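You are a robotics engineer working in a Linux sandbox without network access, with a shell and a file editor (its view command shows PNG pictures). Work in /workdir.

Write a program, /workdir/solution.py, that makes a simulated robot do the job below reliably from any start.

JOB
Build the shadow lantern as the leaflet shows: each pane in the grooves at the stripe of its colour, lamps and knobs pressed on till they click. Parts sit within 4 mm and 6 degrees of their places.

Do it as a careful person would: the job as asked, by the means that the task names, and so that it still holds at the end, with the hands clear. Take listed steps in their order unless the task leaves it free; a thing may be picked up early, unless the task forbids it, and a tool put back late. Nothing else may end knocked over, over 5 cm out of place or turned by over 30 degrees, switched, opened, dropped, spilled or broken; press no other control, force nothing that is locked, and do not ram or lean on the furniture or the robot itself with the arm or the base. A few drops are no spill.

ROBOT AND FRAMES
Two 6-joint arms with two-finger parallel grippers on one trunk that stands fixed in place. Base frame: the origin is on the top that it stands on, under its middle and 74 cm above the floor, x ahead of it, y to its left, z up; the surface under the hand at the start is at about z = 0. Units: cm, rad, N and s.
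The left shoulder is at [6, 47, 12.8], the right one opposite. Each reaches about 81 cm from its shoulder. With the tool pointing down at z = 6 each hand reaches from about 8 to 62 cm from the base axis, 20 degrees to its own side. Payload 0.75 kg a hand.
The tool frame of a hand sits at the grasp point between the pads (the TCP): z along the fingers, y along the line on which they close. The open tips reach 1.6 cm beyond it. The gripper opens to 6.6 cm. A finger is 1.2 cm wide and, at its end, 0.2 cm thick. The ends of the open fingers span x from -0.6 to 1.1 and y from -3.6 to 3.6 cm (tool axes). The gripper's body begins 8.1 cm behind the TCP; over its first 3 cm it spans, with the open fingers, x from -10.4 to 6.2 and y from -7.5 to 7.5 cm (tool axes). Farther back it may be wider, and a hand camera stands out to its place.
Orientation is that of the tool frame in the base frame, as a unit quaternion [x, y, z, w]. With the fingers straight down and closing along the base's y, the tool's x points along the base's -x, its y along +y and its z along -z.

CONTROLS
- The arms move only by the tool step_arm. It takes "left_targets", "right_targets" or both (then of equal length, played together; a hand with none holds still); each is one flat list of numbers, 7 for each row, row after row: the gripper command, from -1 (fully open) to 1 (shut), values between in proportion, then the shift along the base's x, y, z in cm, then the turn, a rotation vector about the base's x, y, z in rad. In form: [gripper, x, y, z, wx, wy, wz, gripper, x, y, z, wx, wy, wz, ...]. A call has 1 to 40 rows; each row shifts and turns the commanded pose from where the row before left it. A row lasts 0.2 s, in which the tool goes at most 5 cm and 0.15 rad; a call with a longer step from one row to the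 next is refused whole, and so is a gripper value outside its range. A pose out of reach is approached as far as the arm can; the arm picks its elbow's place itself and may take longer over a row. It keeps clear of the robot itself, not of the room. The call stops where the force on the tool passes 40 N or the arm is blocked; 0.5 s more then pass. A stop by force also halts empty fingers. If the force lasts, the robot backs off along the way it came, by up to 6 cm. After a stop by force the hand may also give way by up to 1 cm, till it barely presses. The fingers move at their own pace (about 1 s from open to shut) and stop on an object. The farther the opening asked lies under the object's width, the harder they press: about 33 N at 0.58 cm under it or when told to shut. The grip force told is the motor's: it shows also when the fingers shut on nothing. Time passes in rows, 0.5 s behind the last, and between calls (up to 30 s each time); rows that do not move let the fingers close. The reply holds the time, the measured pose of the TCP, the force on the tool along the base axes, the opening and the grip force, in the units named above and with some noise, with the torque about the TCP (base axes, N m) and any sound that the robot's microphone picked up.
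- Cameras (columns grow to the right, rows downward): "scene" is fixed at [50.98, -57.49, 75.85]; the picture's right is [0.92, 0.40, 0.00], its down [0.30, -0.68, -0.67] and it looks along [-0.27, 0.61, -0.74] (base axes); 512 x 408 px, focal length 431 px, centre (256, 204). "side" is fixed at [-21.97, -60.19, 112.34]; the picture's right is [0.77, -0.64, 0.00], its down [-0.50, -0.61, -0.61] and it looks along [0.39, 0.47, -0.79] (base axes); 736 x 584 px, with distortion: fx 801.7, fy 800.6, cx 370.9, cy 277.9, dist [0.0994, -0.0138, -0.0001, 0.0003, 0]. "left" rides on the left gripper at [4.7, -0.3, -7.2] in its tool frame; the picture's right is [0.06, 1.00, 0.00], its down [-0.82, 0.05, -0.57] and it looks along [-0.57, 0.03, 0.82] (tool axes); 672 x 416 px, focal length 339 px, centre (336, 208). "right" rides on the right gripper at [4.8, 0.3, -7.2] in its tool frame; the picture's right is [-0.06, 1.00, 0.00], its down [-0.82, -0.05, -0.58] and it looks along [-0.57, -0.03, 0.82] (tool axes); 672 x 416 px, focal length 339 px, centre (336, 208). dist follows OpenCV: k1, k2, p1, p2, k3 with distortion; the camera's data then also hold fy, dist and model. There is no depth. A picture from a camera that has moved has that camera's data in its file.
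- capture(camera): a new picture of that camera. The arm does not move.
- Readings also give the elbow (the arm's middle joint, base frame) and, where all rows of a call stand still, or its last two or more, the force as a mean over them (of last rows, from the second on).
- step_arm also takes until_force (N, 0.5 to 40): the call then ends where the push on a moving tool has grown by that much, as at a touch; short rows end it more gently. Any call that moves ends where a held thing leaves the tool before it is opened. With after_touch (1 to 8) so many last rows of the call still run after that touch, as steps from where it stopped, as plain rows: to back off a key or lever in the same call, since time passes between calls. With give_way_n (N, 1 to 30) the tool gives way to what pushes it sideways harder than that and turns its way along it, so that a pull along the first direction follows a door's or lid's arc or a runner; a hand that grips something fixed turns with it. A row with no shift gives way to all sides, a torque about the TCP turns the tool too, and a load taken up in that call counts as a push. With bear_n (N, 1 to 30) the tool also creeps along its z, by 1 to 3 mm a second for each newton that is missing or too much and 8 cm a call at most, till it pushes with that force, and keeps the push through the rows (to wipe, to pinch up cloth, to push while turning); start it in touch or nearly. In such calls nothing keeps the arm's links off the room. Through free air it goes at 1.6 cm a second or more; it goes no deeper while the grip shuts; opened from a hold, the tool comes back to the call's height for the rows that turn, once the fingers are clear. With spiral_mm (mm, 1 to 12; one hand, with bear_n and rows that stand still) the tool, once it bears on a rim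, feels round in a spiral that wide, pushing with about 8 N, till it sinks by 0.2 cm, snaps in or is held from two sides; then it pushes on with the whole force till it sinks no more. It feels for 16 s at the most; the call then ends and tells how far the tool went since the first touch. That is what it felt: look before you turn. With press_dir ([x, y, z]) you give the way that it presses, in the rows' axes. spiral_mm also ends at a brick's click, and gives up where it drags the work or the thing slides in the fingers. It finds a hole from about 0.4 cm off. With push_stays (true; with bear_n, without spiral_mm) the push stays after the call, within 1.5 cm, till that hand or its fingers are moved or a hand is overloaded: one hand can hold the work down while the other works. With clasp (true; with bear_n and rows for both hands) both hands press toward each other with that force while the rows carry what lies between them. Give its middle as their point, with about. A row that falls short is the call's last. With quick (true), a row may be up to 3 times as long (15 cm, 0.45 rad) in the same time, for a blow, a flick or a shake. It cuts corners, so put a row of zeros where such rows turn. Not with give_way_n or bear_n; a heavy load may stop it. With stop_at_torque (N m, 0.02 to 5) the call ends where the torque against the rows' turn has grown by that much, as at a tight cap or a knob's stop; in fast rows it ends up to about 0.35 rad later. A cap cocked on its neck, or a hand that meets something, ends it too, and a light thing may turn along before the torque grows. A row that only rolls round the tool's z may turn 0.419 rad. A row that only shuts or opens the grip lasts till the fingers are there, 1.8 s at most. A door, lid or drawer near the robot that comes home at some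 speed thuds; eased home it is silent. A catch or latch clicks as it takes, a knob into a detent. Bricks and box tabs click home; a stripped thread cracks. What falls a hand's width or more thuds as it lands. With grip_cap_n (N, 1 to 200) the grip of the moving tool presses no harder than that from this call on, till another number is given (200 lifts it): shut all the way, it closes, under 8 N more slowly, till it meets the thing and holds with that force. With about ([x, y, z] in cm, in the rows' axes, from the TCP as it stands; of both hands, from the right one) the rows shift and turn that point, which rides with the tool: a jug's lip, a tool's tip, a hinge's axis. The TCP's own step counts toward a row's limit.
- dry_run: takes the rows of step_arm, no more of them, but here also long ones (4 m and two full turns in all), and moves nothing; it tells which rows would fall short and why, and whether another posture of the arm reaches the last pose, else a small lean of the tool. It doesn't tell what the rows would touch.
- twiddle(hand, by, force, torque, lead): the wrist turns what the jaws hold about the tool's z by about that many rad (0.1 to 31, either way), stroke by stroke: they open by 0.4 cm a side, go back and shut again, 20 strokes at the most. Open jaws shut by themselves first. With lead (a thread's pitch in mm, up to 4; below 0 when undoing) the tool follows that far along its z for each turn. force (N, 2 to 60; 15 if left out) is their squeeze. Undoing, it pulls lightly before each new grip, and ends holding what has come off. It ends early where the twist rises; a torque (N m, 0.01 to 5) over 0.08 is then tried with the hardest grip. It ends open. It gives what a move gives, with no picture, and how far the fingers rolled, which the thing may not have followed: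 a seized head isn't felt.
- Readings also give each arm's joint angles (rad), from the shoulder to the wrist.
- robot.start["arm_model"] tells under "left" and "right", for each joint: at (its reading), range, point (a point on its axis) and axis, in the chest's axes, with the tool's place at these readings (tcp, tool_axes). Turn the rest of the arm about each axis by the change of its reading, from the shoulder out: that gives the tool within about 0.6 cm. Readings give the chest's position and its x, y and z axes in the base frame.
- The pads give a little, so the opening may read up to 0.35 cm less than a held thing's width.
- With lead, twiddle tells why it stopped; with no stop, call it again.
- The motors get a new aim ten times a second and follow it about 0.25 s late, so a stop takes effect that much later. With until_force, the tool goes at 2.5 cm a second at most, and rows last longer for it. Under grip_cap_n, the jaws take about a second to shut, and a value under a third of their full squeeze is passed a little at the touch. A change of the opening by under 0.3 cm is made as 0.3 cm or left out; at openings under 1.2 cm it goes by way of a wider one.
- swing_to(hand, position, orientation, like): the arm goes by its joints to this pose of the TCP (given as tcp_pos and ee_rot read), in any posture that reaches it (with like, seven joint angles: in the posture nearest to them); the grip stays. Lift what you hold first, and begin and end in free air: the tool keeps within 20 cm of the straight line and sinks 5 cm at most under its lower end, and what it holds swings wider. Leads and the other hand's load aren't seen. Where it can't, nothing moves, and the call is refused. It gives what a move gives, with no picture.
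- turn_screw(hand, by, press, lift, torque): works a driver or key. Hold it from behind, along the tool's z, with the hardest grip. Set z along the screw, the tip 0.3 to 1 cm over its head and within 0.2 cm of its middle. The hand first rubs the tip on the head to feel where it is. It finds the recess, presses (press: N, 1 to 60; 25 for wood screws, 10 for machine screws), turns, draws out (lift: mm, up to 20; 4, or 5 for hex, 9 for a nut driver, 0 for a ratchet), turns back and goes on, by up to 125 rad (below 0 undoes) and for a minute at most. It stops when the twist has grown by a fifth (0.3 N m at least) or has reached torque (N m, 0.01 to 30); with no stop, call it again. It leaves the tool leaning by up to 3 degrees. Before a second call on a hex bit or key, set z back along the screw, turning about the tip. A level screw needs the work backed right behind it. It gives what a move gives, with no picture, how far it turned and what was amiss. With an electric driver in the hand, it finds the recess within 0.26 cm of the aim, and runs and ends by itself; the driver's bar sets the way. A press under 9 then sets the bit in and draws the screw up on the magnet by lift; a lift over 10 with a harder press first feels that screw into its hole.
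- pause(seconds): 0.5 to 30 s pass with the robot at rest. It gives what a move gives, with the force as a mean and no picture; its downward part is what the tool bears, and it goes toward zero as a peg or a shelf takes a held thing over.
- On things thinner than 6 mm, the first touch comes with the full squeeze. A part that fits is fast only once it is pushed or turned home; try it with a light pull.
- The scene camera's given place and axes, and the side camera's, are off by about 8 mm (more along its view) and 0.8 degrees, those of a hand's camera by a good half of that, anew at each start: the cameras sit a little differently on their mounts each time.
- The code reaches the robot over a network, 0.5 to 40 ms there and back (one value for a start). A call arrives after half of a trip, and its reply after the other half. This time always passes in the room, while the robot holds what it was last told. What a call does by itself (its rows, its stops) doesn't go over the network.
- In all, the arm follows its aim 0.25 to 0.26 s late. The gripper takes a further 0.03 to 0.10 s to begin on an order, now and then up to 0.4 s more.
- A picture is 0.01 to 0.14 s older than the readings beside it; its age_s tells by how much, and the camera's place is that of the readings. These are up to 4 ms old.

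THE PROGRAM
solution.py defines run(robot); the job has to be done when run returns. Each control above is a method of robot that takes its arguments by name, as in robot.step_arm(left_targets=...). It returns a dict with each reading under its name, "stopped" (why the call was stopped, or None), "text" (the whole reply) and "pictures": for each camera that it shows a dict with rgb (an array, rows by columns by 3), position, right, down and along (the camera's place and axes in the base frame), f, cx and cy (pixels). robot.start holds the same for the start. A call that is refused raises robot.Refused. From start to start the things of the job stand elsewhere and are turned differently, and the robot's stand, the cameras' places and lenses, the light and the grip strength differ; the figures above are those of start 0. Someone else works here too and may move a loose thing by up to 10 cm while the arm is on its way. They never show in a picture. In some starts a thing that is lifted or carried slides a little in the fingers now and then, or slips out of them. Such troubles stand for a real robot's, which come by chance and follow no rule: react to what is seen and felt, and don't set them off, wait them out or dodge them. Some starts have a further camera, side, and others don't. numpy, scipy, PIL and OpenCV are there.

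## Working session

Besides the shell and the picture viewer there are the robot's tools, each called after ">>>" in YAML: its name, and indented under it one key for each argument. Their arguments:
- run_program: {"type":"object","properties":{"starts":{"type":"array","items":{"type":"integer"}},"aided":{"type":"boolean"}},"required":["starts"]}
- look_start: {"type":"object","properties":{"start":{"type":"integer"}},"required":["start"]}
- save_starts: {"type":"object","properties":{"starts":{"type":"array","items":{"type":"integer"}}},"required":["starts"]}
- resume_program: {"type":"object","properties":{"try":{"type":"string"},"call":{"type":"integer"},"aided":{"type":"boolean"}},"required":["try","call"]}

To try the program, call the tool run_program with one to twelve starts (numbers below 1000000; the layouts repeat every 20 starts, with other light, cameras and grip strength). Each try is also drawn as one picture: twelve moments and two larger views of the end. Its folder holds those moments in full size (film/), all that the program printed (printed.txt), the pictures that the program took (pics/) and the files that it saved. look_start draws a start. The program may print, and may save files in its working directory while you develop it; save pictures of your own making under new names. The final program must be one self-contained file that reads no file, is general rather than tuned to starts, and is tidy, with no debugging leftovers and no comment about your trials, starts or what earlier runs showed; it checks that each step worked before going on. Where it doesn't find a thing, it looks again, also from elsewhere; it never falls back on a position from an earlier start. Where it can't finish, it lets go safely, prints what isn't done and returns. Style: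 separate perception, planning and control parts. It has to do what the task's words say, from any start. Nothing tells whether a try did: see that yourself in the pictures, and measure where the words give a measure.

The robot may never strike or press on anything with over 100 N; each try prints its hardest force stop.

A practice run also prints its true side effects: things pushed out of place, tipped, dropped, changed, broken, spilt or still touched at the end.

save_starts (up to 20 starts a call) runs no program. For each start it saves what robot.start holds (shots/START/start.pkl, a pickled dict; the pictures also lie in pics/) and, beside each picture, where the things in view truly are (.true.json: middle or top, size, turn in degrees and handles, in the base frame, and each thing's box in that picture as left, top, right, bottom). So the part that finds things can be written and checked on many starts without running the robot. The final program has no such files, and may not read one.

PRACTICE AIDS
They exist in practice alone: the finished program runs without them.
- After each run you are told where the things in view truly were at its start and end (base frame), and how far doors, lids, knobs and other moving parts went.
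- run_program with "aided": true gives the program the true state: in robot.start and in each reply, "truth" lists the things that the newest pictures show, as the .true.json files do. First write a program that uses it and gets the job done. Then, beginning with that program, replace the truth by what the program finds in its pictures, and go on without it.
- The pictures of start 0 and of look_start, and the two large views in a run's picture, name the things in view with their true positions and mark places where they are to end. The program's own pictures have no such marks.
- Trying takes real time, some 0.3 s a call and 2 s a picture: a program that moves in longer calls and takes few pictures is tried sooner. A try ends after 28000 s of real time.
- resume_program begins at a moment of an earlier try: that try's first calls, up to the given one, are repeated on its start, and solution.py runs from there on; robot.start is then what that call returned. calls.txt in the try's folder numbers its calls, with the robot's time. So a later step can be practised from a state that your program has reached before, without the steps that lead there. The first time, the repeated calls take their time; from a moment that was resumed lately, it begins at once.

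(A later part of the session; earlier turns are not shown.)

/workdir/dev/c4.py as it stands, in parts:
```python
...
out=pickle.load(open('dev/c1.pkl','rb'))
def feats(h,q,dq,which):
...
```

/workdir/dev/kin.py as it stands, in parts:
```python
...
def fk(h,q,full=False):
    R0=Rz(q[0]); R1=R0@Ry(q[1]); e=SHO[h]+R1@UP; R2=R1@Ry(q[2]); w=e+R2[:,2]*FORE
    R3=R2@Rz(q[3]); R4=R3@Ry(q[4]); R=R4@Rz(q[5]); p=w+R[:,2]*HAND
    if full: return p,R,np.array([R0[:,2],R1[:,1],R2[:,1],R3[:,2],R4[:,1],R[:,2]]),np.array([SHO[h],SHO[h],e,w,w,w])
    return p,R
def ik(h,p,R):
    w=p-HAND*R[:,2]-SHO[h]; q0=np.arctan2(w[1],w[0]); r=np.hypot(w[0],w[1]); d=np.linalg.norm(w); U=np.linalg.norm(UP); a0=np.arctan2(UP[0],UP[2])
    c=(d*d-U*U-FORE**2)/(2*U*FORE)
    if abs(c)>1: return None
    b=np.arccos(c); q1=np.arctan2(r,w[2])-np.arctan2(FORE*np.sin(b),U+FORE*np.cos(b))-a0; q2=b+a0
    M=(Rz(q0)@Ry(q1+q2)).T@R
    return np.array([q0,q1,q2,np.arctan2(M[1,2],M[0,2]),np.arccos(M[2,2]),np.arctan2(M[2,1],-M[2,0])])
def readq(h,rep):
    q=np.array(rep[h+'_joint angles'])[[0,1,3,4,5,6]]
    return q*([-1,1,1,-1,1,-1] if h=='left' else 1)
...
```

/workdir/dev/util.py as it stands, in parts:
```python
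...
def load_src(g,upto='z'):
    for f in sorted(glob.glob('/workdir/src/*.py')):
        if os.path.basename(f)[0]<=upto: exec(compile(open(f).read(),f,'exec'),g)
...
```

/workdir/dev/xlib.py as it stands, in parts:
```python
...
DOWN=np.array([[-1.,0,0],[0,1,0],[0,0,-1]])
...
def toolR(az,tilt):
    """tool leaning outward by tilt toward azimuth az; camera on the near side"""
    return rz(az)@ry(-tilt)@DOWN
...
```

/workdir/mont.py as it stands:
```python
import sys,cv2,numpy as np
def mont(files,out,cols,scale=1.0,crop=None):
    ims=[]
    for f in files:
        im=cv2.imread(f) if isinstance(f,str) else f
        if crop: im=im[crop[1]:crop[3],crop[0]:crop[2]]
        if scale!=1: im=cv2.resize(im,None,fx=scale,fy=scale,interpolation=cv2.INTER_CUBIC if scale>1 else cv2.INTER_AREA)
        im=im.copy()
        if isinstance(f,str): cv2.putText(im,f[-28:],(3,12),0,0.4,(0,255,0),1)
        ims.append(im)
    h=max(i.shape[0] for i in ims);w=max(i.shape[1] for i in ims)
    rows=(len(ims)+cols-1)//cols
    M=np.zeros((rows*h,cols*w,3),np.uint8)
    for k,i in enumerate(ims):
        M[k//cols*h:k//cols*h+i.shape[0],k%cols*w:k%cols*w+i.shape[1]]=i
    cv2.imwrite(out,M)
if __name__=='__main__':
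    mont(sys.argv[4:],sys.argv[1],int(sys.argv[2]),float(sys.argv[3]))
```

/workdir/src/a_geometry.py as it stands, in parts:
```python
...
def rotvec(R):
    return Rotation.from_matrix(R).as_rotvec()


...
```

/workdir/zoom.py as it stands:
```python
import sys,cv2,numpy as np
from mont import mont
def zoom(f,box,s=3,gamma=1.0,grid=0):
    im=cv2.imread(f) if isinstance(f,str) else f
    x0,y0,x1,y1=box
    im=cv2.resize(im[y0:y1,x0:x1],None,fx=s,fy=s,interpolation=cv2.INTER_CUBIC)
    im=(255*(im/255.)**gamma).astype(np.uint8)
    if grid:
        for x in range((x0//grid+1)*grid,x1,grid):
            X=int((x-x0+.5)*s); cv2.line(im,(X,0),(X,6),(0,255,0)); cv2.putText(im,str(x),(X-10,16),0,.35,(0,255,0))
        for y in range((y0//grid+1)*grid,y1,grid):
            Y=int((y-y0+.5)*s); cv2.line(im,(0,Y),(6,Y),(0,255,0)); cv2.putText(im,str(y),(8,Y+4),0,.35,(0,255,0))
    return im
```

```bash
cd /workdir && cat > dev/c5.py <<'E'
from c4 import *
which='base mount sag dh'.split()
names=[f'q{k}' for k in range(6)]+['bx','by','bz','byaw']+[f'm{a}{k}' for k in 'xyz' for a in 'tr']+[f'sag{k}' for k in range(1,5)]+[f'L{l}{a}{k}' for l in range(6) for k in 'xyz' for a in 'tr']
data=[]
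for (run_,h),Dd in out.items():
    A=[];y=[];W=[]
    for tag,Tr,Tt,cov,sh,cmd in Dd[:21]:
        q=kin.ik(h,Tr[:3,3],Tr[:3,:3])
        if sh[0]<.85: continue
        F,pri=feats(h,q,q,which); e=np.r_[Tt[:3,3]-Tr[:3,3],rotvec(Tt[:3,:3]@Tr[:3,:3].T)]
        R=Tt[:3,:3]; z=R[:,2]*20; M=np.zeros((6,6)); M[:3,:3]=R; M[3:,3:]=R; M[:3,3:]=np.cross(R.T,z).T
        A.append(F);y.append(e);W.append(np.linalg.inv(M@cov@M.T+np.diag([.015]*3+[.0005]*3)**2))
    data.append((sum(a.T@w@a for a,w in zip(A,W)),sum(a.T@w@e for a,w,e in zip(A,W,y)),A,y,W))
var=pri**2
for it in range(300):
    ms=[];g=0
    for H,b,*_ in data:
        C=np.linalg.inv(H+np.diag(1/var)); ms.append(C@b); g=g+1-np.diag(C)/var
    var=np.maximum(np.square(ms).sum(0)/np.maximum(g,1e-9),1e-12)
ms=np.array(ms)
for n,v,m,p in zip(names,var,ms.T,pri):
    if v**.5>p*.05: print(n,round(v**.5,4),m.round(4))
r=np.vstack([[e-a@m for a,e in zip(d[2],d[3])] for d,m in zip(data,ms)]); print(r.std(0)*[10,10,10,57,57,57])
E
python3 dev/c5.py
```

```text
q0 0.0118 [-0.003 -0.004 -0.01  -0.019  0.002 -0.018]
q1 0.0086 [ 0.004 -0.009  0.015 -0.008 -0.003 -0.001]
q3 0.0438 [ 0.014  0.013  0.037  0.078 -0.016  0.056]
q4 0.0183 [-0.011  0.001  0.03  -0.023  0.018  0.01 ]
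q5 0.0287 [-0.053 -0.001  0.029  0.001  0.032  0.01 ]
bx 0.2045 [-0.044 -0.103  0.09  -0.203  0.048  0.021]
by 0.1204 [-0.075  0.079 -0.087 -0.033 -0.04   0.   ]
bz 0.0095 [-0.001 -0.001 -0.    -0.001 -0.001 -0.   ]
mtx 0.1711 [0.183 0.15  0.193 0.143 0.199 0.138]
mrx 0.0028 [-0.003  0.003 -0.004  0.002 -0.002  0.002]
mry 0.0043 [-0.004 -0.003 -0.005 -0.003 -0.005 -0.003]
mrz 0.006 [ 0.005 -0.003  0.007 -0.002  0.006 -0.001]
sag4 0.0093 [0.009 0.001 0.011 0.004 0.004 0.01 ]
L0tx 0.3408 [-0.124 -0.288  0.249 -0.563  0.133  0.059]
L0rx 0.0023 [ 0.001 -0.002  0.002 -0.     0.001 -0.   ]
L0ty 0.2007 [-0.208  0.218 -0.241 -0.092 -0.11   0.   ]
L0ry 0.0095 [-0.003  0.007 -0.018  0.011  0.002  0.005]
L0tz 0.0945 [-0.058 -0.079 -0.014 -0.06  -0.084 -0.033]
L0rz 0.0012 [-0. -0. -0. -0.  0. -0.]
L1tx 0.0934 [ 0.022  0.1    0.013  0.094 -0.005  0.085]
L1ty 0.0254 [ 0.004 -0.004  0.007 -0.023  0.009 -0.007]
L1ry 0.0009 [ 0. -0.  0. -0. -0. -0.]
L1tz 0.0945 [-0.058 -0.079 -0.014 -0.06  -0.084 -0.033]
L1rz 0.0012 [-0. -0. -0. -0.  0. -0.]
L2tx 0.1629 [0.066 0.229 0.179 0.16  0.154 0.086]
L2ty 0.0254 [ 0.004 -0.004  0.007 -0.023  0.009 -0.007]
L2tz 0.0875 [0.075 0.11  0.081 0.069 0.06  0.089]
L3ty 0.0254 [ 0.004 -0.004  0.007 -0.023  0.009 -0.007]
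L3ry 0.0015 [ 0.    -0.001 -0.001 -0.001 -0.001 -0.   ]
L3tz 0.0991 [0.048 0.076 0.084 0.057 0.046 0.072]
L3rz 0.0044 [ 0.     0.     0.     0.001 -0.     0.001]
L4rx 0.0006 [ 0.    -0.     0.     0.     0.001 -0.001]
L4ry 0.0018 [-0.  0.  0. -0.  0.  0.]
L4tz 0.0991 [0.048 0.076 0.084 0.057 0.046 0.072]
L4rz 0.0044 [ 0.     0.     0.     0.001 -0.     0.001]
L5ry 0.0018 [-0.  0.  0. -0.  0.  0.]
L5rz 0.0029 [-0.001 -0.     0.     0.     0.     0.   ]
[0.272 0.23  0.232 0.059 0.07  0.036]
```

```bash
cd /workdir && python3 - <<'E'
import pickle,json,glob,numpy as np
s=pickle.load(open('shots/0/start.pkl','rb'))
for h in('left','right'):
    print(h, s['arm_model'][h])
for k in range(20):
    T={}
    for f in glob.glob(f'shots/{k}/pics/*.true.json'):
        for t in json.load(open(f))['things']: T[(t['name'],tuple(t['centre']))]=t
    g=lambda n:[(t['centre'][:2],t['yaw']) for (a,b),t in sorted(T.items()) if a==n]
    print(k,g('lantern base'),g('picture drum'),g('lantern top frame'),'side' in pickle.load(open(f'shots/{k}/start.pkl','rb'))['pictures'])
E
python3 - <<'E'
import sys; sys.path[:0]=['/workdir/dev']
from util import *
ims=[zoom('/workdir/shots/0/pics/000_side.png',(200,0,620,330),2,.5),zoom('/workdir/shots/0/pics/000_scene.png',(150,0,430,220),3,.5),zoom('/workdir/shots/3/pics/000_scene.png',(150,0,430,220),3,.5),zoom('/workdir/runs/005_start4/pics/081_left.png',(0,230,300,416),2.8,.5)]
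mont(ims,'/workdir/v/a.png',2)
E
```

```text
left {'at': [0.67474, -0.00855, 0.0, 1.43414, -0.00122, 1.72735, 0.67056], 'range': [[-3.05433, 3.05433], [-1.81514, 1.22173], [0.0, 0.0], [0.03491, 3.10669], [-3.05433, 3.05433], [-1.8326, 2.19911], [-3.05433, 3.05433]], 'point': [[6.0, 47.0, -4.8], [6.0, 47.0, 0.0], [6.0, 47.0, 0.0], [10.45, 43.44, 30.05], [25.9, 31.08, 32.95], [33.63, 24.89, 34.39], [33.54, 24.98, 23.92]], 'axis': [[0.0, 0.0, -1.0], [0.6248, 0.7808, 0.0], [0.0, 0.0, 0.0], [0.6248, 0.7808, 0.0], [-0.7726, 0.6182, -0.1447], [0.6246, 0.7809, 0.0012], [0.0082, -0.0081, 0.9999]], 'slides': [False, False, False, False, False, False, False], 'tcp': [33.47, 25.06, 14.42], 'tool_axes': [[-1.0, 0.0033, 0.0074], [0.0033, 1.0, 0.0081], [-0.0074, 0.0081, -0.9999]]}
right {'at': [1.06779, 0.38066, 0.0, 0.97983, 0.0007, 1.79839, 1.06203], 'range': [[-3.05433, 3.05433], [-1.81514, 1.22173], [0.0, 0.0], [0.03491, 3.10669], [-3.05433, 3.05433], [-1.8326, 2.19911], [-3.05433, 3.05433]], 'point': [[6.0, -47.0, -4.8], [6.0, -47.0, 0.0], [6.0, -47.0, 0.0], [14.04, -32.39, 25.64], [23.47, -15.25, 29.82], [28.18, -6.68, 31.91], [28.09, -6.84, 21.43]], 'axis': [[0.0, 0.0, 1.0], [-0.8761, 0.4821, 0.0], [0.0, 0.0, 0.0], [-0.8761, 0.4821, 0.0], [0.4714, 0.8568, 0.2088], [-0.8762, 0.4819, 0.0007], [-0.0089, -0.0148, -0.9999]], 'slides': [False, False, False, False, False, False, False], 'tcp': [28.01, -6.98, 11.93], 'tool_axes': [[-1.0, -0.005, 0.0082], [-0.0052, 0.9999, -0.0147], [-0.0081, -0.0148, -0.9999]]}
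0 [([31.1, -4.4], 171.0)] [([28.0, -34.5], -90.0)] [([24.5, 12.8], -90.0)] True
1 [([19.8, -4.7], -4.0)] [([28.0, -34.5], -90.0)] [([24.5, 12.8], -90.0)] True
2 [([25.2, -3.9], -95.0)] [([28.0, -34.5], -90.0)] [([24.5, 12.8], -90.0)] True
3 [([36.1, -0.7], 0.0)] [([32.7, -31.1], -91.0)] [([29.5, 17.8], -90.0)] True
4 [([19.1, -6.3], -92.0)] [([28.0, -34.5], -90.0)] [([24.5, 12.8], -90.0)] True
5 [([20.4, -4.9], -89.0)] [([28.1, -35.0], -89.0)] [([24.5, 12.8], -90.0)] True
6 [([30.9, -5.6], -178.0)] [([33.0, -34.5], -90.0)] [([29.5, 12.8], -90.0)] True
7 [([25.9, -4.1], -85.0)] [([28.0, -34.5], -90.0)] [([24.5, 12.8], -90.0)] True
8 [([30.6, 0.2], -8.0)] [([33.0, -29.5], -90.0)] [([29.5, 17.8], -90.0)] True
9 [([24.5, -5.0], -8.0)] [([33.0, -34.5], -90.0)] [([29.5, 12.8], -90.0)] True
10 [([27.0, -5.2], -96.0)] [([28.0, -34.5], -90.0)] [([24.5, 12.8], -90.0)] True
11 [([22.1, -0.6], -98.0)] [([27.3, -30.0], -92.0)] [([23.8, 17.9], -92.0)] True
12 [([28.1, -4.3], -102.0)] [([28.0, -34.5], -90.0)] [([24.6, 13.0], -90.0)] True
13 [([21.0, -5.6], -80.0)] [([28.0, -34.5], -90.0)] [([24.5, 12.8], -90.0)] True
14 [([25.2, -1.2], -90.0)] [([33.2, -31.3], -89.0)] [([29.5, 17.8], -90.0)] True
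15 [([19.3, -4.7], -96.0)] [([28.0, -34.5], -90.0)] [([24.5, 12.8], -90.0)] True
16 [([22.3, -0.4], -18.0)] [([23.1, -30.0], -89.0)] [([19.5, 17.8], -90.0)] True
17 [([16.1, 0.5], -83.0)] [([22.4, -31.3], -90.0)] [([19.5, 17.8], -90.0)] True
18 [([22.9, -5.7], -95.0)] [([27.5, -35.8], -92.0)] [([24.5, 12.8], -90.0)] True
19 [([31.0, -0.2], 94.0)] [([27.9, -31.1], -87.0)] [([24.5, 17.8], -90.0)] True
```

View /workdir/v/a.png

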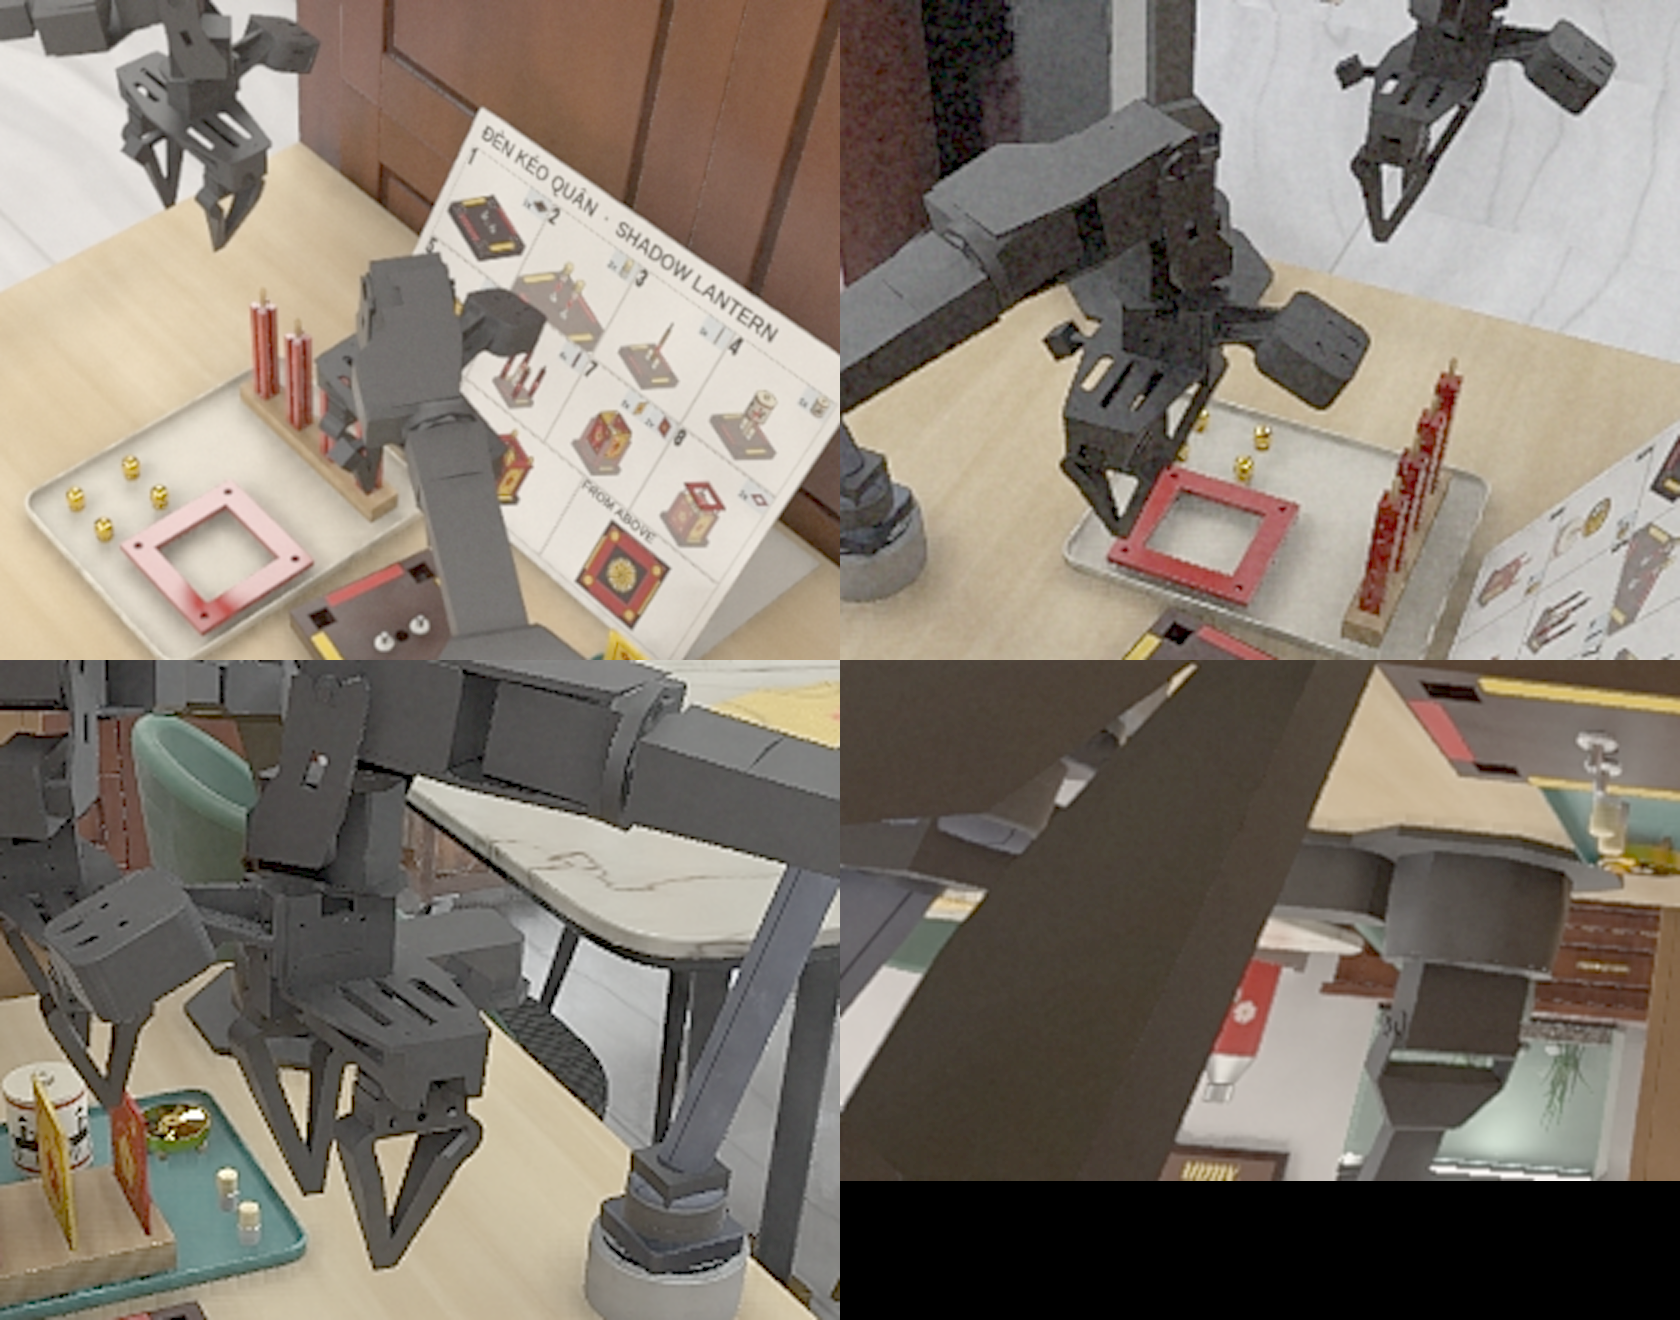

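```bash
cd /workdir && python3 - <<'E'
import sys; sys.path[:0]=['dev']
from util import *; import kin
from scipy.spatial.transform import Rotation as Rot
L=pickle.load(open('runs/006_start7/log.pkl','rb'))
q0=None
for tag,r,cmd in L:
    if tag in('gosmall','gowait'):
        h='right'; qc=kin.ik(h,*cmd[h]); q=kin.ik(h,np.array(r[h+'_tcp_pos']),Rot.from_quat(r[h+'_ee_rot']).as_matrix()); qr=kin.readq(h,r)
        if q0 is None: q0=qr; print(r['right_ee_rot'],r['right_tcp_pos'],r['right_joint angles'])
        print(tag[2],(1000*(qc-q0)).round(1),(1000*(qr-q0)).round(1),(1000*(qc-qr)).round(1),r[h+'_ft_force'])
E
```

```text
[-0.637, 0.76, 0.095, 0.09] [25.81, -14.35, 19.65] [0.955, -0.065, 0.0, 1.775, 0.147, 1.213, -0.478]
s [ 11.5   5.2   9.9 -30.1 -33.1  16.5] [0. 0. 0. 0. 0. 0.] [ 11.5   5.2   9.9 -30.1 -33.1  16.5] [-2.2, -2.3, -2.3]
s [  6.6   8.9   5.7 -28.9 -32.   11.4] [-7.  4. -5.  0.  2. -7.] [ 13.6   4.9  10.7 -28.9 -34.   18.4] [-1.7, -2.7, -2.5]
s [  1.8  12.6   1.5 -27.7 -30.9   6.4] [-9.  7. -7.  0.  2. -9.] [ 10.8   5.6   8.5 -27.7 -32.9  15.4] [-2.2, -2.8, -1.4]
s [ -3.   16.4  -2.8 -26.6 -29.8   1.4] [-14.  11. -10.   0.   2. -14.] [ 11.    5.4   7.2 -26.6 -31.8  15.4] [-1.7, -2.6, -1.1]
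s [ -7.7  20.1  -7.2 -25.4 -28.6  -3.6] [-20.  14. -14.   1.   3. -19.] [ 12.3   6.1   6.8 -26.4 -31.6  15.4] [-1.5, -2.6, -2.0]
s [-12.5  23.9 -11.5 -24.3 -27.5  -8.5] [-25.  18. -17.   1.   3. -25.] [ 12.5   5.9   5.5 -25.3 -30.5  16.5] [-3.0, -3.2, -2.0]
s [ -7.7  20.1  -7.2 -25.4 -28.6  -3.6] [-25.  18. -19.   1.   3. -25.] [ 17.3   2.1  11.8 -26.4 -31.6  21.4] [-1.2, -2.4, -1.0]
s [ -3.   16.4  -2.8 -26.6 -29.8   1.4] [-20.  18. -19.   1.   3. -21.] [ 17.   -1.6  16.2 -27.6 -32.8  22.4] [-0.8, -1.1, 0.3]
s [  1.8  12.6   1.5 -27.7 -30.9   6.4] [-14.  18. -19.   1.   3. -16.] [ 15.8  -5.4  20.5 -28.7 -33.9  22.4] [0.7, 1.1, 0.6]
s [  6.6   8.9   5.7 -28.9 -32.   11.4] [-11.  18. -19.   1.   3. -12.] [ 17.6  -9.1  24.7 -29.9 -35.   23.4] [1.7, 1.9, 1.4]
s [ 11.5   5.2   9.9 -30.1 -33.1  16.5] [ -7.  18. -14.   1.   3.  -7.] [ 18.5 -12.8  23.9 -31.1 -36.1  23.5] [1.8, 3.2, 1.4]
s [ 16.4   1.6  14.1 -31.3 -34.1  21.6] [ -2.  16. -12.   0.   3.  -2.] [ 18.4 -14.4  26.1 -31.3 -37.1  23.6] [2.7, 2.5, 1.3]
s [ 21.3  -2.1  18.2 -32.5 -35.2  26.8] [ 3. 13. -7. -2.  2.  5.] [ 18.3 -15.1  25.2 -30.5 -37.2  21.8] [3.0, 3.6, 0.6]
s [ 26.2  -5.7  22.3 -33.7 -36.2  32. ] [ 8.  9. -3. -2.  2. 10.] [ 18.2 -14.7  25.3 -31.7 -38.2  22. ] [2.0, 3.4, 0.7]
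s [ 31.2  -9.3  26.3 -35.  -37.2  37.2] [12.  4.  3. -4. -2. 12.] [ 19.2 -13.3  23.3 -31.  -35.2  25.2] [2.8, 2.9, 0.1]
s [ 36.2 -12.8  30.3 -36.2 -38.2  42.5] [19.  0.  5. -6. -2. 19.] [ 17.2 -12.8  25.3 -30.2 -36.2  23.5] [2.7, 3.5, 1.7]
s [ 39.5  -7.4  24.2 -37.1 -37.9  46.1] [22.  0.  5. -6. -3. 22.] [ 17.5  -7.4  19.2 -31.1 -34.9  24.1] [3.1, 2.2, 1.9]
s [ 42.8  -2.   18.1 -38.  -37.5  49.6] [24.  0.  5. -7. -3. 24.] [ 18.8  -2.   13.1 -31.  -34.5  25.6] [0.2, -0.4, 0.2]
s [ 46.    3.5  11.9 -38.8 -37.2  53.1] [28.  0.  5. -7. -3. 29.] [ 18.    3.5   6.9 -31.8 -34.2  24.1] [-2.0, -2.7, -2.4]
s [ 49.2   8.9   5.7 -39.7 -36.7  56.6] [31.  2.  0. -9. -3. 33.] [ 18.2   6.9   5.7 -30.7 -33.7  23.6] [-2.3, -3.2, -0.7]
s [ 52.3  14.4  -0.5 -40.5 -36.3  60. ] [33.  6. -5. -9. -3. 36.] [ 19.3   8.4   4.5 -31.5 -33.3  24. ] [-1.8, -3.2, -0.6]
s [ 55.4  19.8  -6.8 -41.3 -35.8  63.5] [ 38.  11. -10. -11.  -3.  40.] [ 17.4   8.8   3.2 -30.3 -32.8  23.5] [-1.8, -2.8, -1.7]
s [ 52.3  14.4  -0.5 -40.5 -36.3  60. ] [ 38.  11. -10. -11.  -3.  40.] [ 14.3   3.4   9.5 -29.5 -33.3  20. ] [-0.4, -0.7, -1.3]
s [ 49.2   8.9   5.7 -39.7 -36.7  56.6] [ 36.  11. -10. -11.  -3.  38.] [ 13.2  -2.1  15.7 -28.7 -33.7  18.6] [0.1, 0.4, 0.4]
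s [ 46.    3.5  11.9 -38.8 -37.2  53.1] [ 33.  11. -10. -11.  -3.  35.] [ 13.   -7.5  21.9 -27.8 -34.2  18.1] [2.2, 2.9, 1.4]
s [ 42.8  -2.   18.1 -38.  -37.5  49.6] [ 29.  11.  -3. -11.  -3.  31.] [ 13.8 -13.   21.1 -27.  -34.5  18.6] [2.8, 2.2, 0.8]
s [ 39.5  -7.4  24.2 -37.1 -37.9  46.1] [ 28.   6.   0. -11.  -3.  29.] [ 11.5 -13.4  24.2 -26.1 -34.9  17.1] [1.5, 3.3, 1.2]
s [ 36.2 -12.8  30.3 -36.2 -38.2  42.5] [ 24.   0.   7. -11.  -3.  26.] [ 12.2 -12.8  23.3 -25.2 -35.2  16.5] [1.7, 3.8, 1.2]
s [ 32.9 -18.2  36.4 -35.4 -38.5  38.9] [21. -5. 12. -9. -3. 21.] [ 11.9 -13.2  24.4 -26.4 -35.5  17.9] [2.0, 3.2, 0.1]
s [ 29.6 -23.6  42.4 -34.5 -38.7  35.3] [ 17. -12.  17.  -9.  -3.  17.] [ 12.6 -11.6  25.4 -25.5 -35.7  18.3] [2.7, 3.6, 0.0]
s [ 26.2 -29.   48.3 -33.6 -38.9  31.6] [ 12. -17.  23.  -7.  -3.  14.] [ 14.2 -12.   25.3 -26.6 -35.9  17.6] [1.9, 3.5, 0.8]
s [ 22.8 -34.4  54.3 -32.7 -39.1  27.9] [ 12. -21.  30.  -7.  -3.  12.] [ 10.8 -13.4  24.3 -25.7 -36.1  15.9] [2.4, 4.1, 1.6]
s [ 22.8 -35.4  48.6 -33.  -32.5  28.7] [  8. -22.  30.  -7.   0.  10.] [ 14.8 -13.4  18.6 -26.  -32.5  18.7] [2.0, 1.7, -0.5]
s [ 22.8 -36.3  43.  -33.3 -25.9  29.5] [  8. -22.  30.  -6.   5.  10.] [ 14.8 -14.3  13.  -27.3 -30.9  19.5] [1.3, 1.1, -1.5]
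s [ 22.8 -37.3  37.2 -33.6 -19.3  30.4] [  8. -24.  30.  -6.  12.  10.] [ 14.8 -13.3   7.2 -27.6 -31.3  20.4] [0.4, -0.5, -2.0]
s [ 22.8 -38.2  31.5 -33.9 -12.7  31.2] [  8. -26.  23.  -6.  21.  10.] [ 14.8 -12.2   8.5 -27.9 -33.7  21.2] [0.4, 0.1, -1.9]
s [ 22.8 -39.   25.7 -34.2  -6.1  32. ] [  8. -26.  16.  -6.  26.  12.] [ 14.8 -13.    9.7 -28.2 -32.1  20. ] [0.0, 0.2, -2.6]
s [ 22.8 -39.8  19.8 -34.5   0.5  32.8] [  8. -28.  14.  -6.  31.  12.] [ 14.8 -11.8   5.8 -28.5 -30.5  20.8] [0.7, 0.2, -2.5]
s [ 22.8 -39.   25.7 -34.2  -6.1  32. ] [  8. -28.  14.  -6.  31.  12.] [ 14.8 -11.   11.7 -28.2 -37.1  20. ] [0.6, 0.9, -1.9]
s [ 22.8 -38.2  31.5 -33.9 -12.7  31.2] [  8. -29.  14.  -6.  26.  12.] [ 14.8  -9.2  17.5 -27.9 -38.7  19.2] [0.4, 1.1, -0.2]
s [ 22.8 -37.3  37.2 -33.6 -19.3  30.4] [  8. -29.  14.  -6.  19.  12.] [ 14.8  -8.3  23.2 -27.6 -38.3  18.4] [1.9, 2.3, 2.4]
s [ 22.8 -36.3  43.  -33.3 -25.9  29.5] [  8. -29.  19.  -6.  12.  12.] [ 14.8  -7.3  24.  -27.3 -37.9  17.5] [1.5, 2.9, 0.1]
s [ 22.8 -35.4  48.6 -33.  -32.5  28.7] [  8. -29.  23.  -6.   5.  12.] [ 14.8  -6.4  25.6 -27.  -37.5  16.7] [1.1, 1.9, 0.9]
s [ 22.8 -34.4  54.3 -32.7 -39.1  27.9] [  8. -29.  30.  -6.   0.  10.] [ 14.8  -5.4  24.3 -26.7 -39.1  17.9] [1.2, 1.6, 1.4]
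s [ 22.8 -33.3  59.9 -32.4 -45.7  27.1] [  8. -29.  35.  -6.  -5.  10.] [ 14.8  -4.3  24.9 -26.4 -40.7  17.1] [1.2, 1.9, 1.9]
s [ 22.8 -32.2  65.4 -32.1 -52.3  26.3] [  8. -29.  44.  -6. -16.   9.] [ 14.8  -3.2  21.4 -26.1 -36.3  17.3] [1.6, 1.8, 1.8]
s [ 22.8 -31.   70.9 -31.7 -58.9  25.4] [  8. -29.  45.  -6. -21.   7.] [ 14.8  -2.   25.9 -25.7 -37.9  18.4] [1.3, 2.3, 1.2]
s [ 22.8 -29.9  76.4 -31.4 -65.5  24.6] [  8. -29.  54.  -6. -28.   7.] [ 14.8  -0.9  22.4 -25.4 -37.5  17.6] [0.8, 2.1, 1.6]
w [ 22.8 -29.9  76.4 -31.4 -65.5  24.6] [  8. -29.  54.  -4. -28.   5.] [ 14.8  -0.9  22.4 -27.4 -37.5  19.6] [1.5, 0.9, 1.5]
w [ 22.8 -29.9  76.4 -31.4 -65.5  24.6] [  8. -29.  54.  -4. -30.   5.] [ 14.8  -0.9  22.4 -27.4 -35.5  19.6] [0.3, 1.0, 0.7]
w [ 22.8 -29.9  76.4 -31.4 -65.5  24.6] [  8. -29.  56.  -4. -30.   5.] [ 14.8  -0.9  20.4 -27.4 -35.5  19.6] [0.3, 0.6, 1.8]
w [ 22.8 -29.9  76.4 -31.4 -65.5  24.6] [  8. -29.  56.  -4. -30.   5.] [ 14.8  -0.9  20.4 -27.4 -35.5  19.6] [0.3, 0.9, 1.1]
w [ 22.8 -29.9  76.4 -31.4 -65.5  24.6] [  8. -29.  56.  -4. -30.   5.] [ 14.8  -0.9  20.4 -27.4 -35.5  19.6] [0.6, 1.7, -0.7]
```

```bash
cd /workdir && python3 - <<'E'
import sys; sys.path[:0]=['dev']
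from util import *; import kin
from scipy.spatial.transform import Rotation as Rot
from xlib import DOWN
L=pickle.load(open('runs/006_start7/log.pkl','rb'))
q0=None;h='right'
R0=Rot.from_quat(L[0][1][h+'_ee_rot']).as_matrix(); p0=np.array(L[0][1][h+'_tcp_pos']); print(p0)
for tag,r,cmd in L:
    if tag in('gosmall','gowait'):
        qc=kin.ik(h,cmd[h][0],cmd[h][1]@R0.T@DOWN); q=kin.ik(h,np.array(r[h+'_tcp_pos']),Rot.from_quat(r[h+'_ee_rot']).as_matrix())
        if q0 is None: q0=q
        print(tag[2],(1000*(qc-q0)).round(1),(1000*(qc-q)).round(1),(np.array(r[h+'_tcp_pos'])-cmd[h][0]).round(2))
print(r['text'])
E
```

```text
[35.   -4.91 21.53]
s [  3.9   3.4  13.1 -11.2 -34.7   4.6] [  3.9   3.4  13.1 -11.2 -34.7   4.6] [-0.29 -0.25  0.45]
s [ -0.9   7.1   8.8 -10.  -33.5  -0.4] [  5.7   2.7  15.   -9.8 -38.6   5.7] [-0.23 -0.32  0.47]
s [ -5.7  10.8   4.5  -8.8 -32.3  -5.4] [  1.7   2.9  11.6  -7.  -35.6   2.9] [-0.33 -0.29  0.37]
s [-10.5  14.6   0.2  -7.7 -31.1 -10.4] [  4.2   3.6  11.2  -9.7 -35.5   5.7] [-0.3  -0.32  0.39]
s [-15.2  18.4  -4.2  -6.5 -29.9 -15.3] [  4.3   3.8  10.6  -9.6 -35.2   5.9] [-0.3  -0.33  0.38]
s [-19.9  22.3  -8.6  -5.4 -28.6 -20.2] [  3.2   4.2  10.1  -6.9 -35.4   2.7] [-0.31 -0.35  0.37]
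s [-15.2  18.4  -4.2  -6.5 -29.9 -15.3] [  9.1   0.2  14.8 -10.4 -36.5   9.4] [-0.1  -0.34  0.38]
s [-10.5  14.6   0.2  -7.7 -31.1 -10.4] [  9.   -4.1  20.  -10.8 -37.6  12.2] [-0.03 -0.23  0.39]
s [ -5.7  10.8   4.5  -8.8 -32.3  -5.4] [  9.1  -7.7  23.6 -13.  -37.1  12.8] [ 0.01 -0.11  0.38]
s [ -0.9   7.1   8.8 -10.  -33.5  -0.4] [  9.5 -11.7  28.7 -13.2 -40.   10.2] [ 0.07 -0.04  0.39]
s [  3.9   3.4  13.1 -11.2 -34.7   4.6] [  9.4 -14.4  27.5 -12.4 -40.3  10.2] [ 0.07 -0.06  0.24]
s [  8.8  -0.3  17.3 -12.4 -35.8   9.7] [  9.7 -15.7  28.9 -12.6 -40.4  10.6] [ 0.1  -0.03  0.24]
s [ 13.7  -4.   21.4 -13.6 -36.9  14.8] [  9.1 -17.4  30.  -13.1 -41.6  10.2] [0.08 0.   0.21]
s [ 18.6  -7.7  25.6 -14.9 -38.   20. ] [  8.4 -15.2  27.9 -12.6 -39.6   9.5] [ 0.05 -0.01  0.23]
s [ 23.6 -11.3  29.7 -16.1 -39.1  25.2] [ 10.6 -15.2  27.9 -13.3 -39.8  11.9] [ 0.11 -0.05  0.23]
s [ 28.6 -14.9  33.7 -17.4 -40.2  30.5] [  9.5 -16.5  29.9 -13.2 -40.4  10.7] [0.1  0.01 0.25]
s [ 31.9  -9.5  27.6 -18.3 -40.   34.1] [  8.2 -11.2  23.9 -11.  -39.9   9. ] [ 0.   -0.13  0.24]
s [ 35.2  -4.1  21.6 -19.1 -39.7  37.7] [  9.   -4.6  17.2 -11.3 -39.8   9.8] [-0.09 -0.31  0.26]
s [ 38.5   1.3  15.4 -20.  -39.4  41.3] [  8.7   0.2  11.7 -11.4 -39.1   9.7] [-0.18 -0.43  0.26]
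s [ 41.7   6.7   9.3 -20.9 -39.1  44.8] [ 10.3   4.8  10.  -13.2 -39.7  11.5] [-0.2  -0.51  0.38]
s [ 44.9  12.1   3.1 -21.8 -38.7  48.3] [ 10.    6.3   8.4 -12.7 -37.6  11.3] [-0.2  -0.52  0.39]
s [ 48.1  17.5  -3.2 -22.6 -38.3  51.8] [  9.2   6.9   7.7 -12.6 -37.3  10.5] [-0.23 -0.52  0.39]
s [ 44.9  12.1   3.1 -21.8 -38.7  48.3] [  5.9   1.2  14.5 -11.7 -38.1   6.8] [-0.23 -0.31  0.4 ]
s [ 41.7   6.7   9.3 -20.9 -39.1  44.8] [  4.   -4.5  21.1 -11.2 -39.    6.2] [-0.19 -0.13  0.4 ]
s [ 38.5   1.3  15.4 -20.  -39.4  41.3] [  3.3  -8.9  25.8  -8.4 -37.8   4.9] [-0.08 -0.01  0.39]
s [ 35.2  -4.1  21.6 -19.1 -39.7  37.7] [  3.9 -14.9  26.8  -8.2 -39.2   5.6] [-0.04  0.01  0.19]
s [ 31.9  -9.5  27.6 -18.3 -40.   34.1] [  1.9 -15.7  28.6  -7.6 -40.    3.3] [-0.08  0.07  0.22]
s [ 28.6 -14.9  33.7 -17.4 -40.2  30.5] [  2.8 -14.1  27.5  -7.1 -38.7   4.1] [-0.05  0.04  0.25]
s [ 25.2 -20.3  39.7 -16.5 -40.4  26.8] [  3.5 -14.7  27.8  -7.2 -38.5   4.8] [-0.02  0.04  0.24]
s [ 21.8 -25.6  45.6 -15.6 -40.6  23.1] [  4.4 -14.9  28.6  -7.3 -39.2   5.6] [0.01 0.03 0.26]
s [ 18.4 -31.   51.5 -14.6 -40.7  19.4] [  4.7 -13.8  27.4  -6.7 -37.3   5.9] [0.03 0.02 0.27]
s [ 14.9 -36.3  57.4 -13.7 -40.7  15.6] [  1.6 -16.2  30.4  -6.9 -41.4   2.5] [-0.07  0.09  0.27]
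s [ 14.9 -37.4  51.8 -14.1 -34.1  16.6] [  4.3 -14.9  23.6  -7.7 -36.    4.6] [-0.03 -0.01  0.11]
s [ 14.9 -38.3  46.1 -14.5 -27.6  17.5] [  3.8 -15.1  17.7  -6.9 -34.2   4.4] [-0.09 -0.1  -0.09]
s [ 14.9 -39.3  40.4 -14.8 -21.   18.5] [  6.  -15.4  12.4 -11.2 -34.6   9.5] [-0.16 -0.2  -0.27]
s [ 14.9 -40.2  34.7 -15.2 -14.4  19.4] [  4.9 -14.8  14.2  -9.3 -39.2   7.4] [-0.2  -0.24 -0.21]
s [ 14.9 -41.   28.9 -15.5  -7.8  20.3] [  5.7 -14.6  12.8 -11.1 -35.7   8.9] [-0.18 -0.21 -0.23]
s [ 14.9 -41.9  23.1 -15.8  -1.2  21.3] [  5.2 -14.6  10.6  -9.6 -35.8   8.1] [-0.2  -0.26 -0.31]
s [ 14.9 -41.   28.9 -15.5  -7.8  20.3] [  5.9 -12.5  15.3 -10.9 -40.2   8.4] [-0.2  -0.25 -0.09]
s [ 14.9 -40.2  34.7 -15.2 -14.4  19.4] [  6.3 -10.6  20.6 -11.2 -41.3   8.4] [-0.14 -0.18  0.16]
s [ 14.9 -39.3  40.4 -14.8 -21.   18.5] [  5.1  -9.9  25.9  -9.2 -41.2   6.4] [-0.08 -0.08  0.36]
s [ 14.9 -38.3  46.1 -14.5 -27.6  17.5] [  5.1  -8.8  27.9  -8.5 -42.3   6. ] [-0.06 -0.07  0.46]
s [ 14.9 -37.4  51.8 -14.1 -34.1  16.6] [  4.1  -8.5  30.   -7.6 -42.4   3.1] [-0.05 -0.02  0.54]
s [ 14.9 -36.3  57.4 -13.7 -40.7  15.6] [  4.2  -7.6  29.4  -7.6 -42.7   3.2] [-0.06 -0.04  0.55]
s [ 14.9 -35.2  63.  -13.4 -47.3  14.6] [  4.5  -4.9  28.8  -7.  -43.    3.3] [-0.06 -0.08  0.63]
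s [ 14.9 -34.1  68.5 -13.  -53.9  13.7] [  3.6  -4.8  26.4  -6.9 -40.6   2.7] [-0.09 -0.07  0.56]
s [ 14.9 -33.   74.  -12.6 -60.5  12.7] [  5.2  -3.8  28.9  -8.9 -41.8   5.9] [-0.05 -0.05  0.68]
s [ 14.9 -31.8  79.5 -12.2 -67.1  11.7] [  4.7  -1.8  25.7  -8.9 -40.5   5.5] [-0.1  -0.09  0.65]
w [ 14.9 -31.8  79.5 -12.2 -67.1  11.7] [  4.8  -2.3  25.9  -8.9 -40.2   5.6] [-0.09 -0.08  0.64]
w [ 14.9 -31.8  79.5 -12.2 -67.1  11.7] [  4.7  -2.   24.6  -8.9 -39.2   5.7] [-0.1  -0.09  0.61]
w [ 14.9 -31.8  79.5 -12.2 -67.1  11.7] [  4.9  -1.8  24.   -9.  -38.9   6. ] [-0.1 -0.1  0.6]
w [ 14.9 -31.8  79.5 -12.2 -67.1  11.7] [  5.6  -1.2  23.   -9.2 -38.6   6.8] [-0.09 -0.13  0.59]
w [ 14.9 -31.8  79.5 -12.2 -67.1  11.7] [  5.8  -1.   22.5  -9.3 -38.3   7.1] [-0.09 -0.14  0.58]
clock: 125.8
left_tcp_pos: [20.19, 37.59, 28.5]
left_ee_rot: [0.003, 1.0, -0.006, 0.007]
left_ft_force: [1.4, -0.5, 1.7]
left_ft_torque: [-0.11, -0.1, -0.01]
left_finger_gap: 6.6
left_finger_force: 0.0
left_joint angles: [0.583, -0.613, 0.0, 1.923, 0.003, 1.812, 0.578]
left_elbow: [-4.3, 53.79, 40.81]
right_tcp_pos: [19.96, -37.94, 28.82]
right_ee_rot: [0.0, 1.0, 0.008, 0.002]
right_ft_force: [0.5, 0.9, 0.5]
right_ft_torque: [0.0, -0.01, 0.0]
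right_finger_gap: 6.6
right_finger_force: 0.1
right_joint angles: [0.562, -0.616, 0.0, 1.915, 0.012, 1.831, 0.564]
right_elbow: [-4.59, -53.58, 40.68]
left joints allow a turn about the tool's z of: [3.491, -2.443]
chest position: [0.01, -0.01, 12.8]
chest axes: [[1.0, 0.0, 0.0], [0.0, 1.0, 0.0], [0.0, 0.0, 1.0]]
```

```bash
cd /workdir && cat > dev/c6.py <<'E'
from util import *; load_src(globals())
import kin
out=pickle.load(open('dev/c1.pkl','rb'))
Dd=out['006_start7','right']; Q=np.array([kin.ik('right',d[1][:3,3],d[1][:3,:3]) for d in Dd])
for j in range(6):
    ps=np.arange(.0005,.004,.0000005); v=abs(np.exp(2j*np.pi*Q[:,j][:,None]/ps).mean(0)); print(j,ps[v.argmax()],v.max())
for d in Dd[20:]:
    Tr,Tt=d[1],d[2]; c=np.array([-7,0,20,1.]); print((1000*(kin.ik('right',Tr[:3,3],Tr[:3,:3])-Q[20])).round(1), (10*(Tt@c-Tr@c))[:3].round(2))
E
python3 dev/c6.py
```

```text
0 0.0011494999999999453 0.5051770954925359
1 0.0005054999999999995 0.4702885073054107
2 0.0018794999999998839 0.45522187083238835
3 0.002471999999999834 0.48648024525135725
4 0.0027164999999998137 0.44340487515651505
5 0.002867999999999801 0.48531322230437623
[0. 0. 0. 0. 0. 0.] [-5.55 -5.27 -3.03]
[ 1.1  6.1 -8.9 -1.   4.2  1.1] [-5.18 -4.56 -2.95]
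[ -5.5   8.8 -12.2  -1.1   5.4  -5.4] [-5.12 -4.5  -2.7 ]
[ -7.7  14.  -15.7  -0.9   6.1  -8.6] [-5.47 -4.46 -2.76]
[-12.   15.8 -17.9  -0.9   5.6 -12.5] [-5.08 -4.48 -2.81]
[-16.9  19.4 -21.7   0.2   6.4 -17.6] [-5.   -4.41 -2.68]
[-21.8  24.5 -27.1   1.4   8.  -22.5] [-5.14 -4.55 -2.71]
[-21.6  24.5 -27.5   1.5   7.9 -22.5] [-5.09 -4.59 -2.68]
[-18.3  24.1 -26.7   1.7   7.4 -19.6] [-5.26 -4.33 -2.58]
[-12.3  24.1 -27.7   1.5   8.1 -13.4] [-5.12 -4.63 -2.89]
[ -9.   24.5 -27.5   1.3   7.8  -9.6] [-5.33 -4.66 -2.71]
[ -4.1  23.5 -22.    0.6   7.   -5.2] [-5.   -4.64 -2.75]
[  1.1  21.3 -20.2  -0.9   7.7   0.9] [-4.97 -4.74 -3.09]
[  5.8  17.5 -14.3  -1.5   5.3   5.8] [-5.16 -4.62 -2.83]
[ 11.6  13.3 -10.6  -3.    4.9  11.8] [-4.92 -4.8  -2.91]
[14.3  9.4 -5.8 -4.1  2.5 14.6] [-5.4  -5.   -3.34]
[20.5  6.2 -2.5 -5.6  2.2 20.7] [-5.14 -4.9  -2.99]
```

```bash
cd /workdir && cat > dev/e4.py <<'E'
def run(robot):
    h='right'; log=[]
    st={'p':np.array(robot.start[h+'_tcp_pos'],float),'R':DOWN.copy(),'r':robot.start}
    def rows(qs,tag):
        out=[]
        for q in qs:
            p,R=fk(h,q); out+=[-1,*(p-st['p']),*Rot.from_matrix(R@st['R'].T).as_rotvec()]; st['p'],st['R']=p,R
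        r=robot.step_arm(right_targets=[float(x) for x in out]); st['r']=r
        log.append((tag,np.array(qs[-1]),{k:v for k,v in r.items() if k.startswith(h) or k=='clock'}))
    def to(q,tag='to'):
        c=ik(h,st['p'],st['R']); n=int(abs(q-c).max()/.05)+2
        rows([c+(q-c)*k/n for k in range(1,n+1)],tag)
    try:
        Q=ik(h,np.array([24,-8,20.]),toolR(65,20)); to(Q); I=np.eye(6)
        for j in range(6):
            q=Q.copy(); q[j]+=.03; to(q)
            for k in range(20): q=q+I[j]*.0005; rows([q],f'up{j}')
            for k in range(14): q=q-I[j]*.0025; rows([q],f'dn{j}')
            to(Q)
        d=np.array([4,11,11,4,3,3])*1e-3; rng=np.random.default_rng(0)
        for mode in range(4):
          for k in range(12):
            to(Q+rng.choice([-1,1],6)*.03,'far'); to(Q,f'plain')
            if mode==0: amp=[1.3,1.3,-1.2,-1.2,1.1,1.1,-1,-1,.9,.9,-.8,-.8,0]
            if mode==1: amp=[1,1,1,-1,-1,-1,0]
            if mode==2: amp=list(np.linspace(3,.5,30)*(-1)**np.arange(30))+[0]
            if mode==3: amp=list(np.linspace(2,.6,28)*(-1)**(np.arange(28)//2))+[0]
            rows([Q+a*d for a in amp],f'dith{mode}')
    finally: pickle.dump(log,open('log.pkl','wb'))
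E
cat dev/xlib.py dev/kin.py dev/e4.py > solution.py
```

```text
(no output)
```

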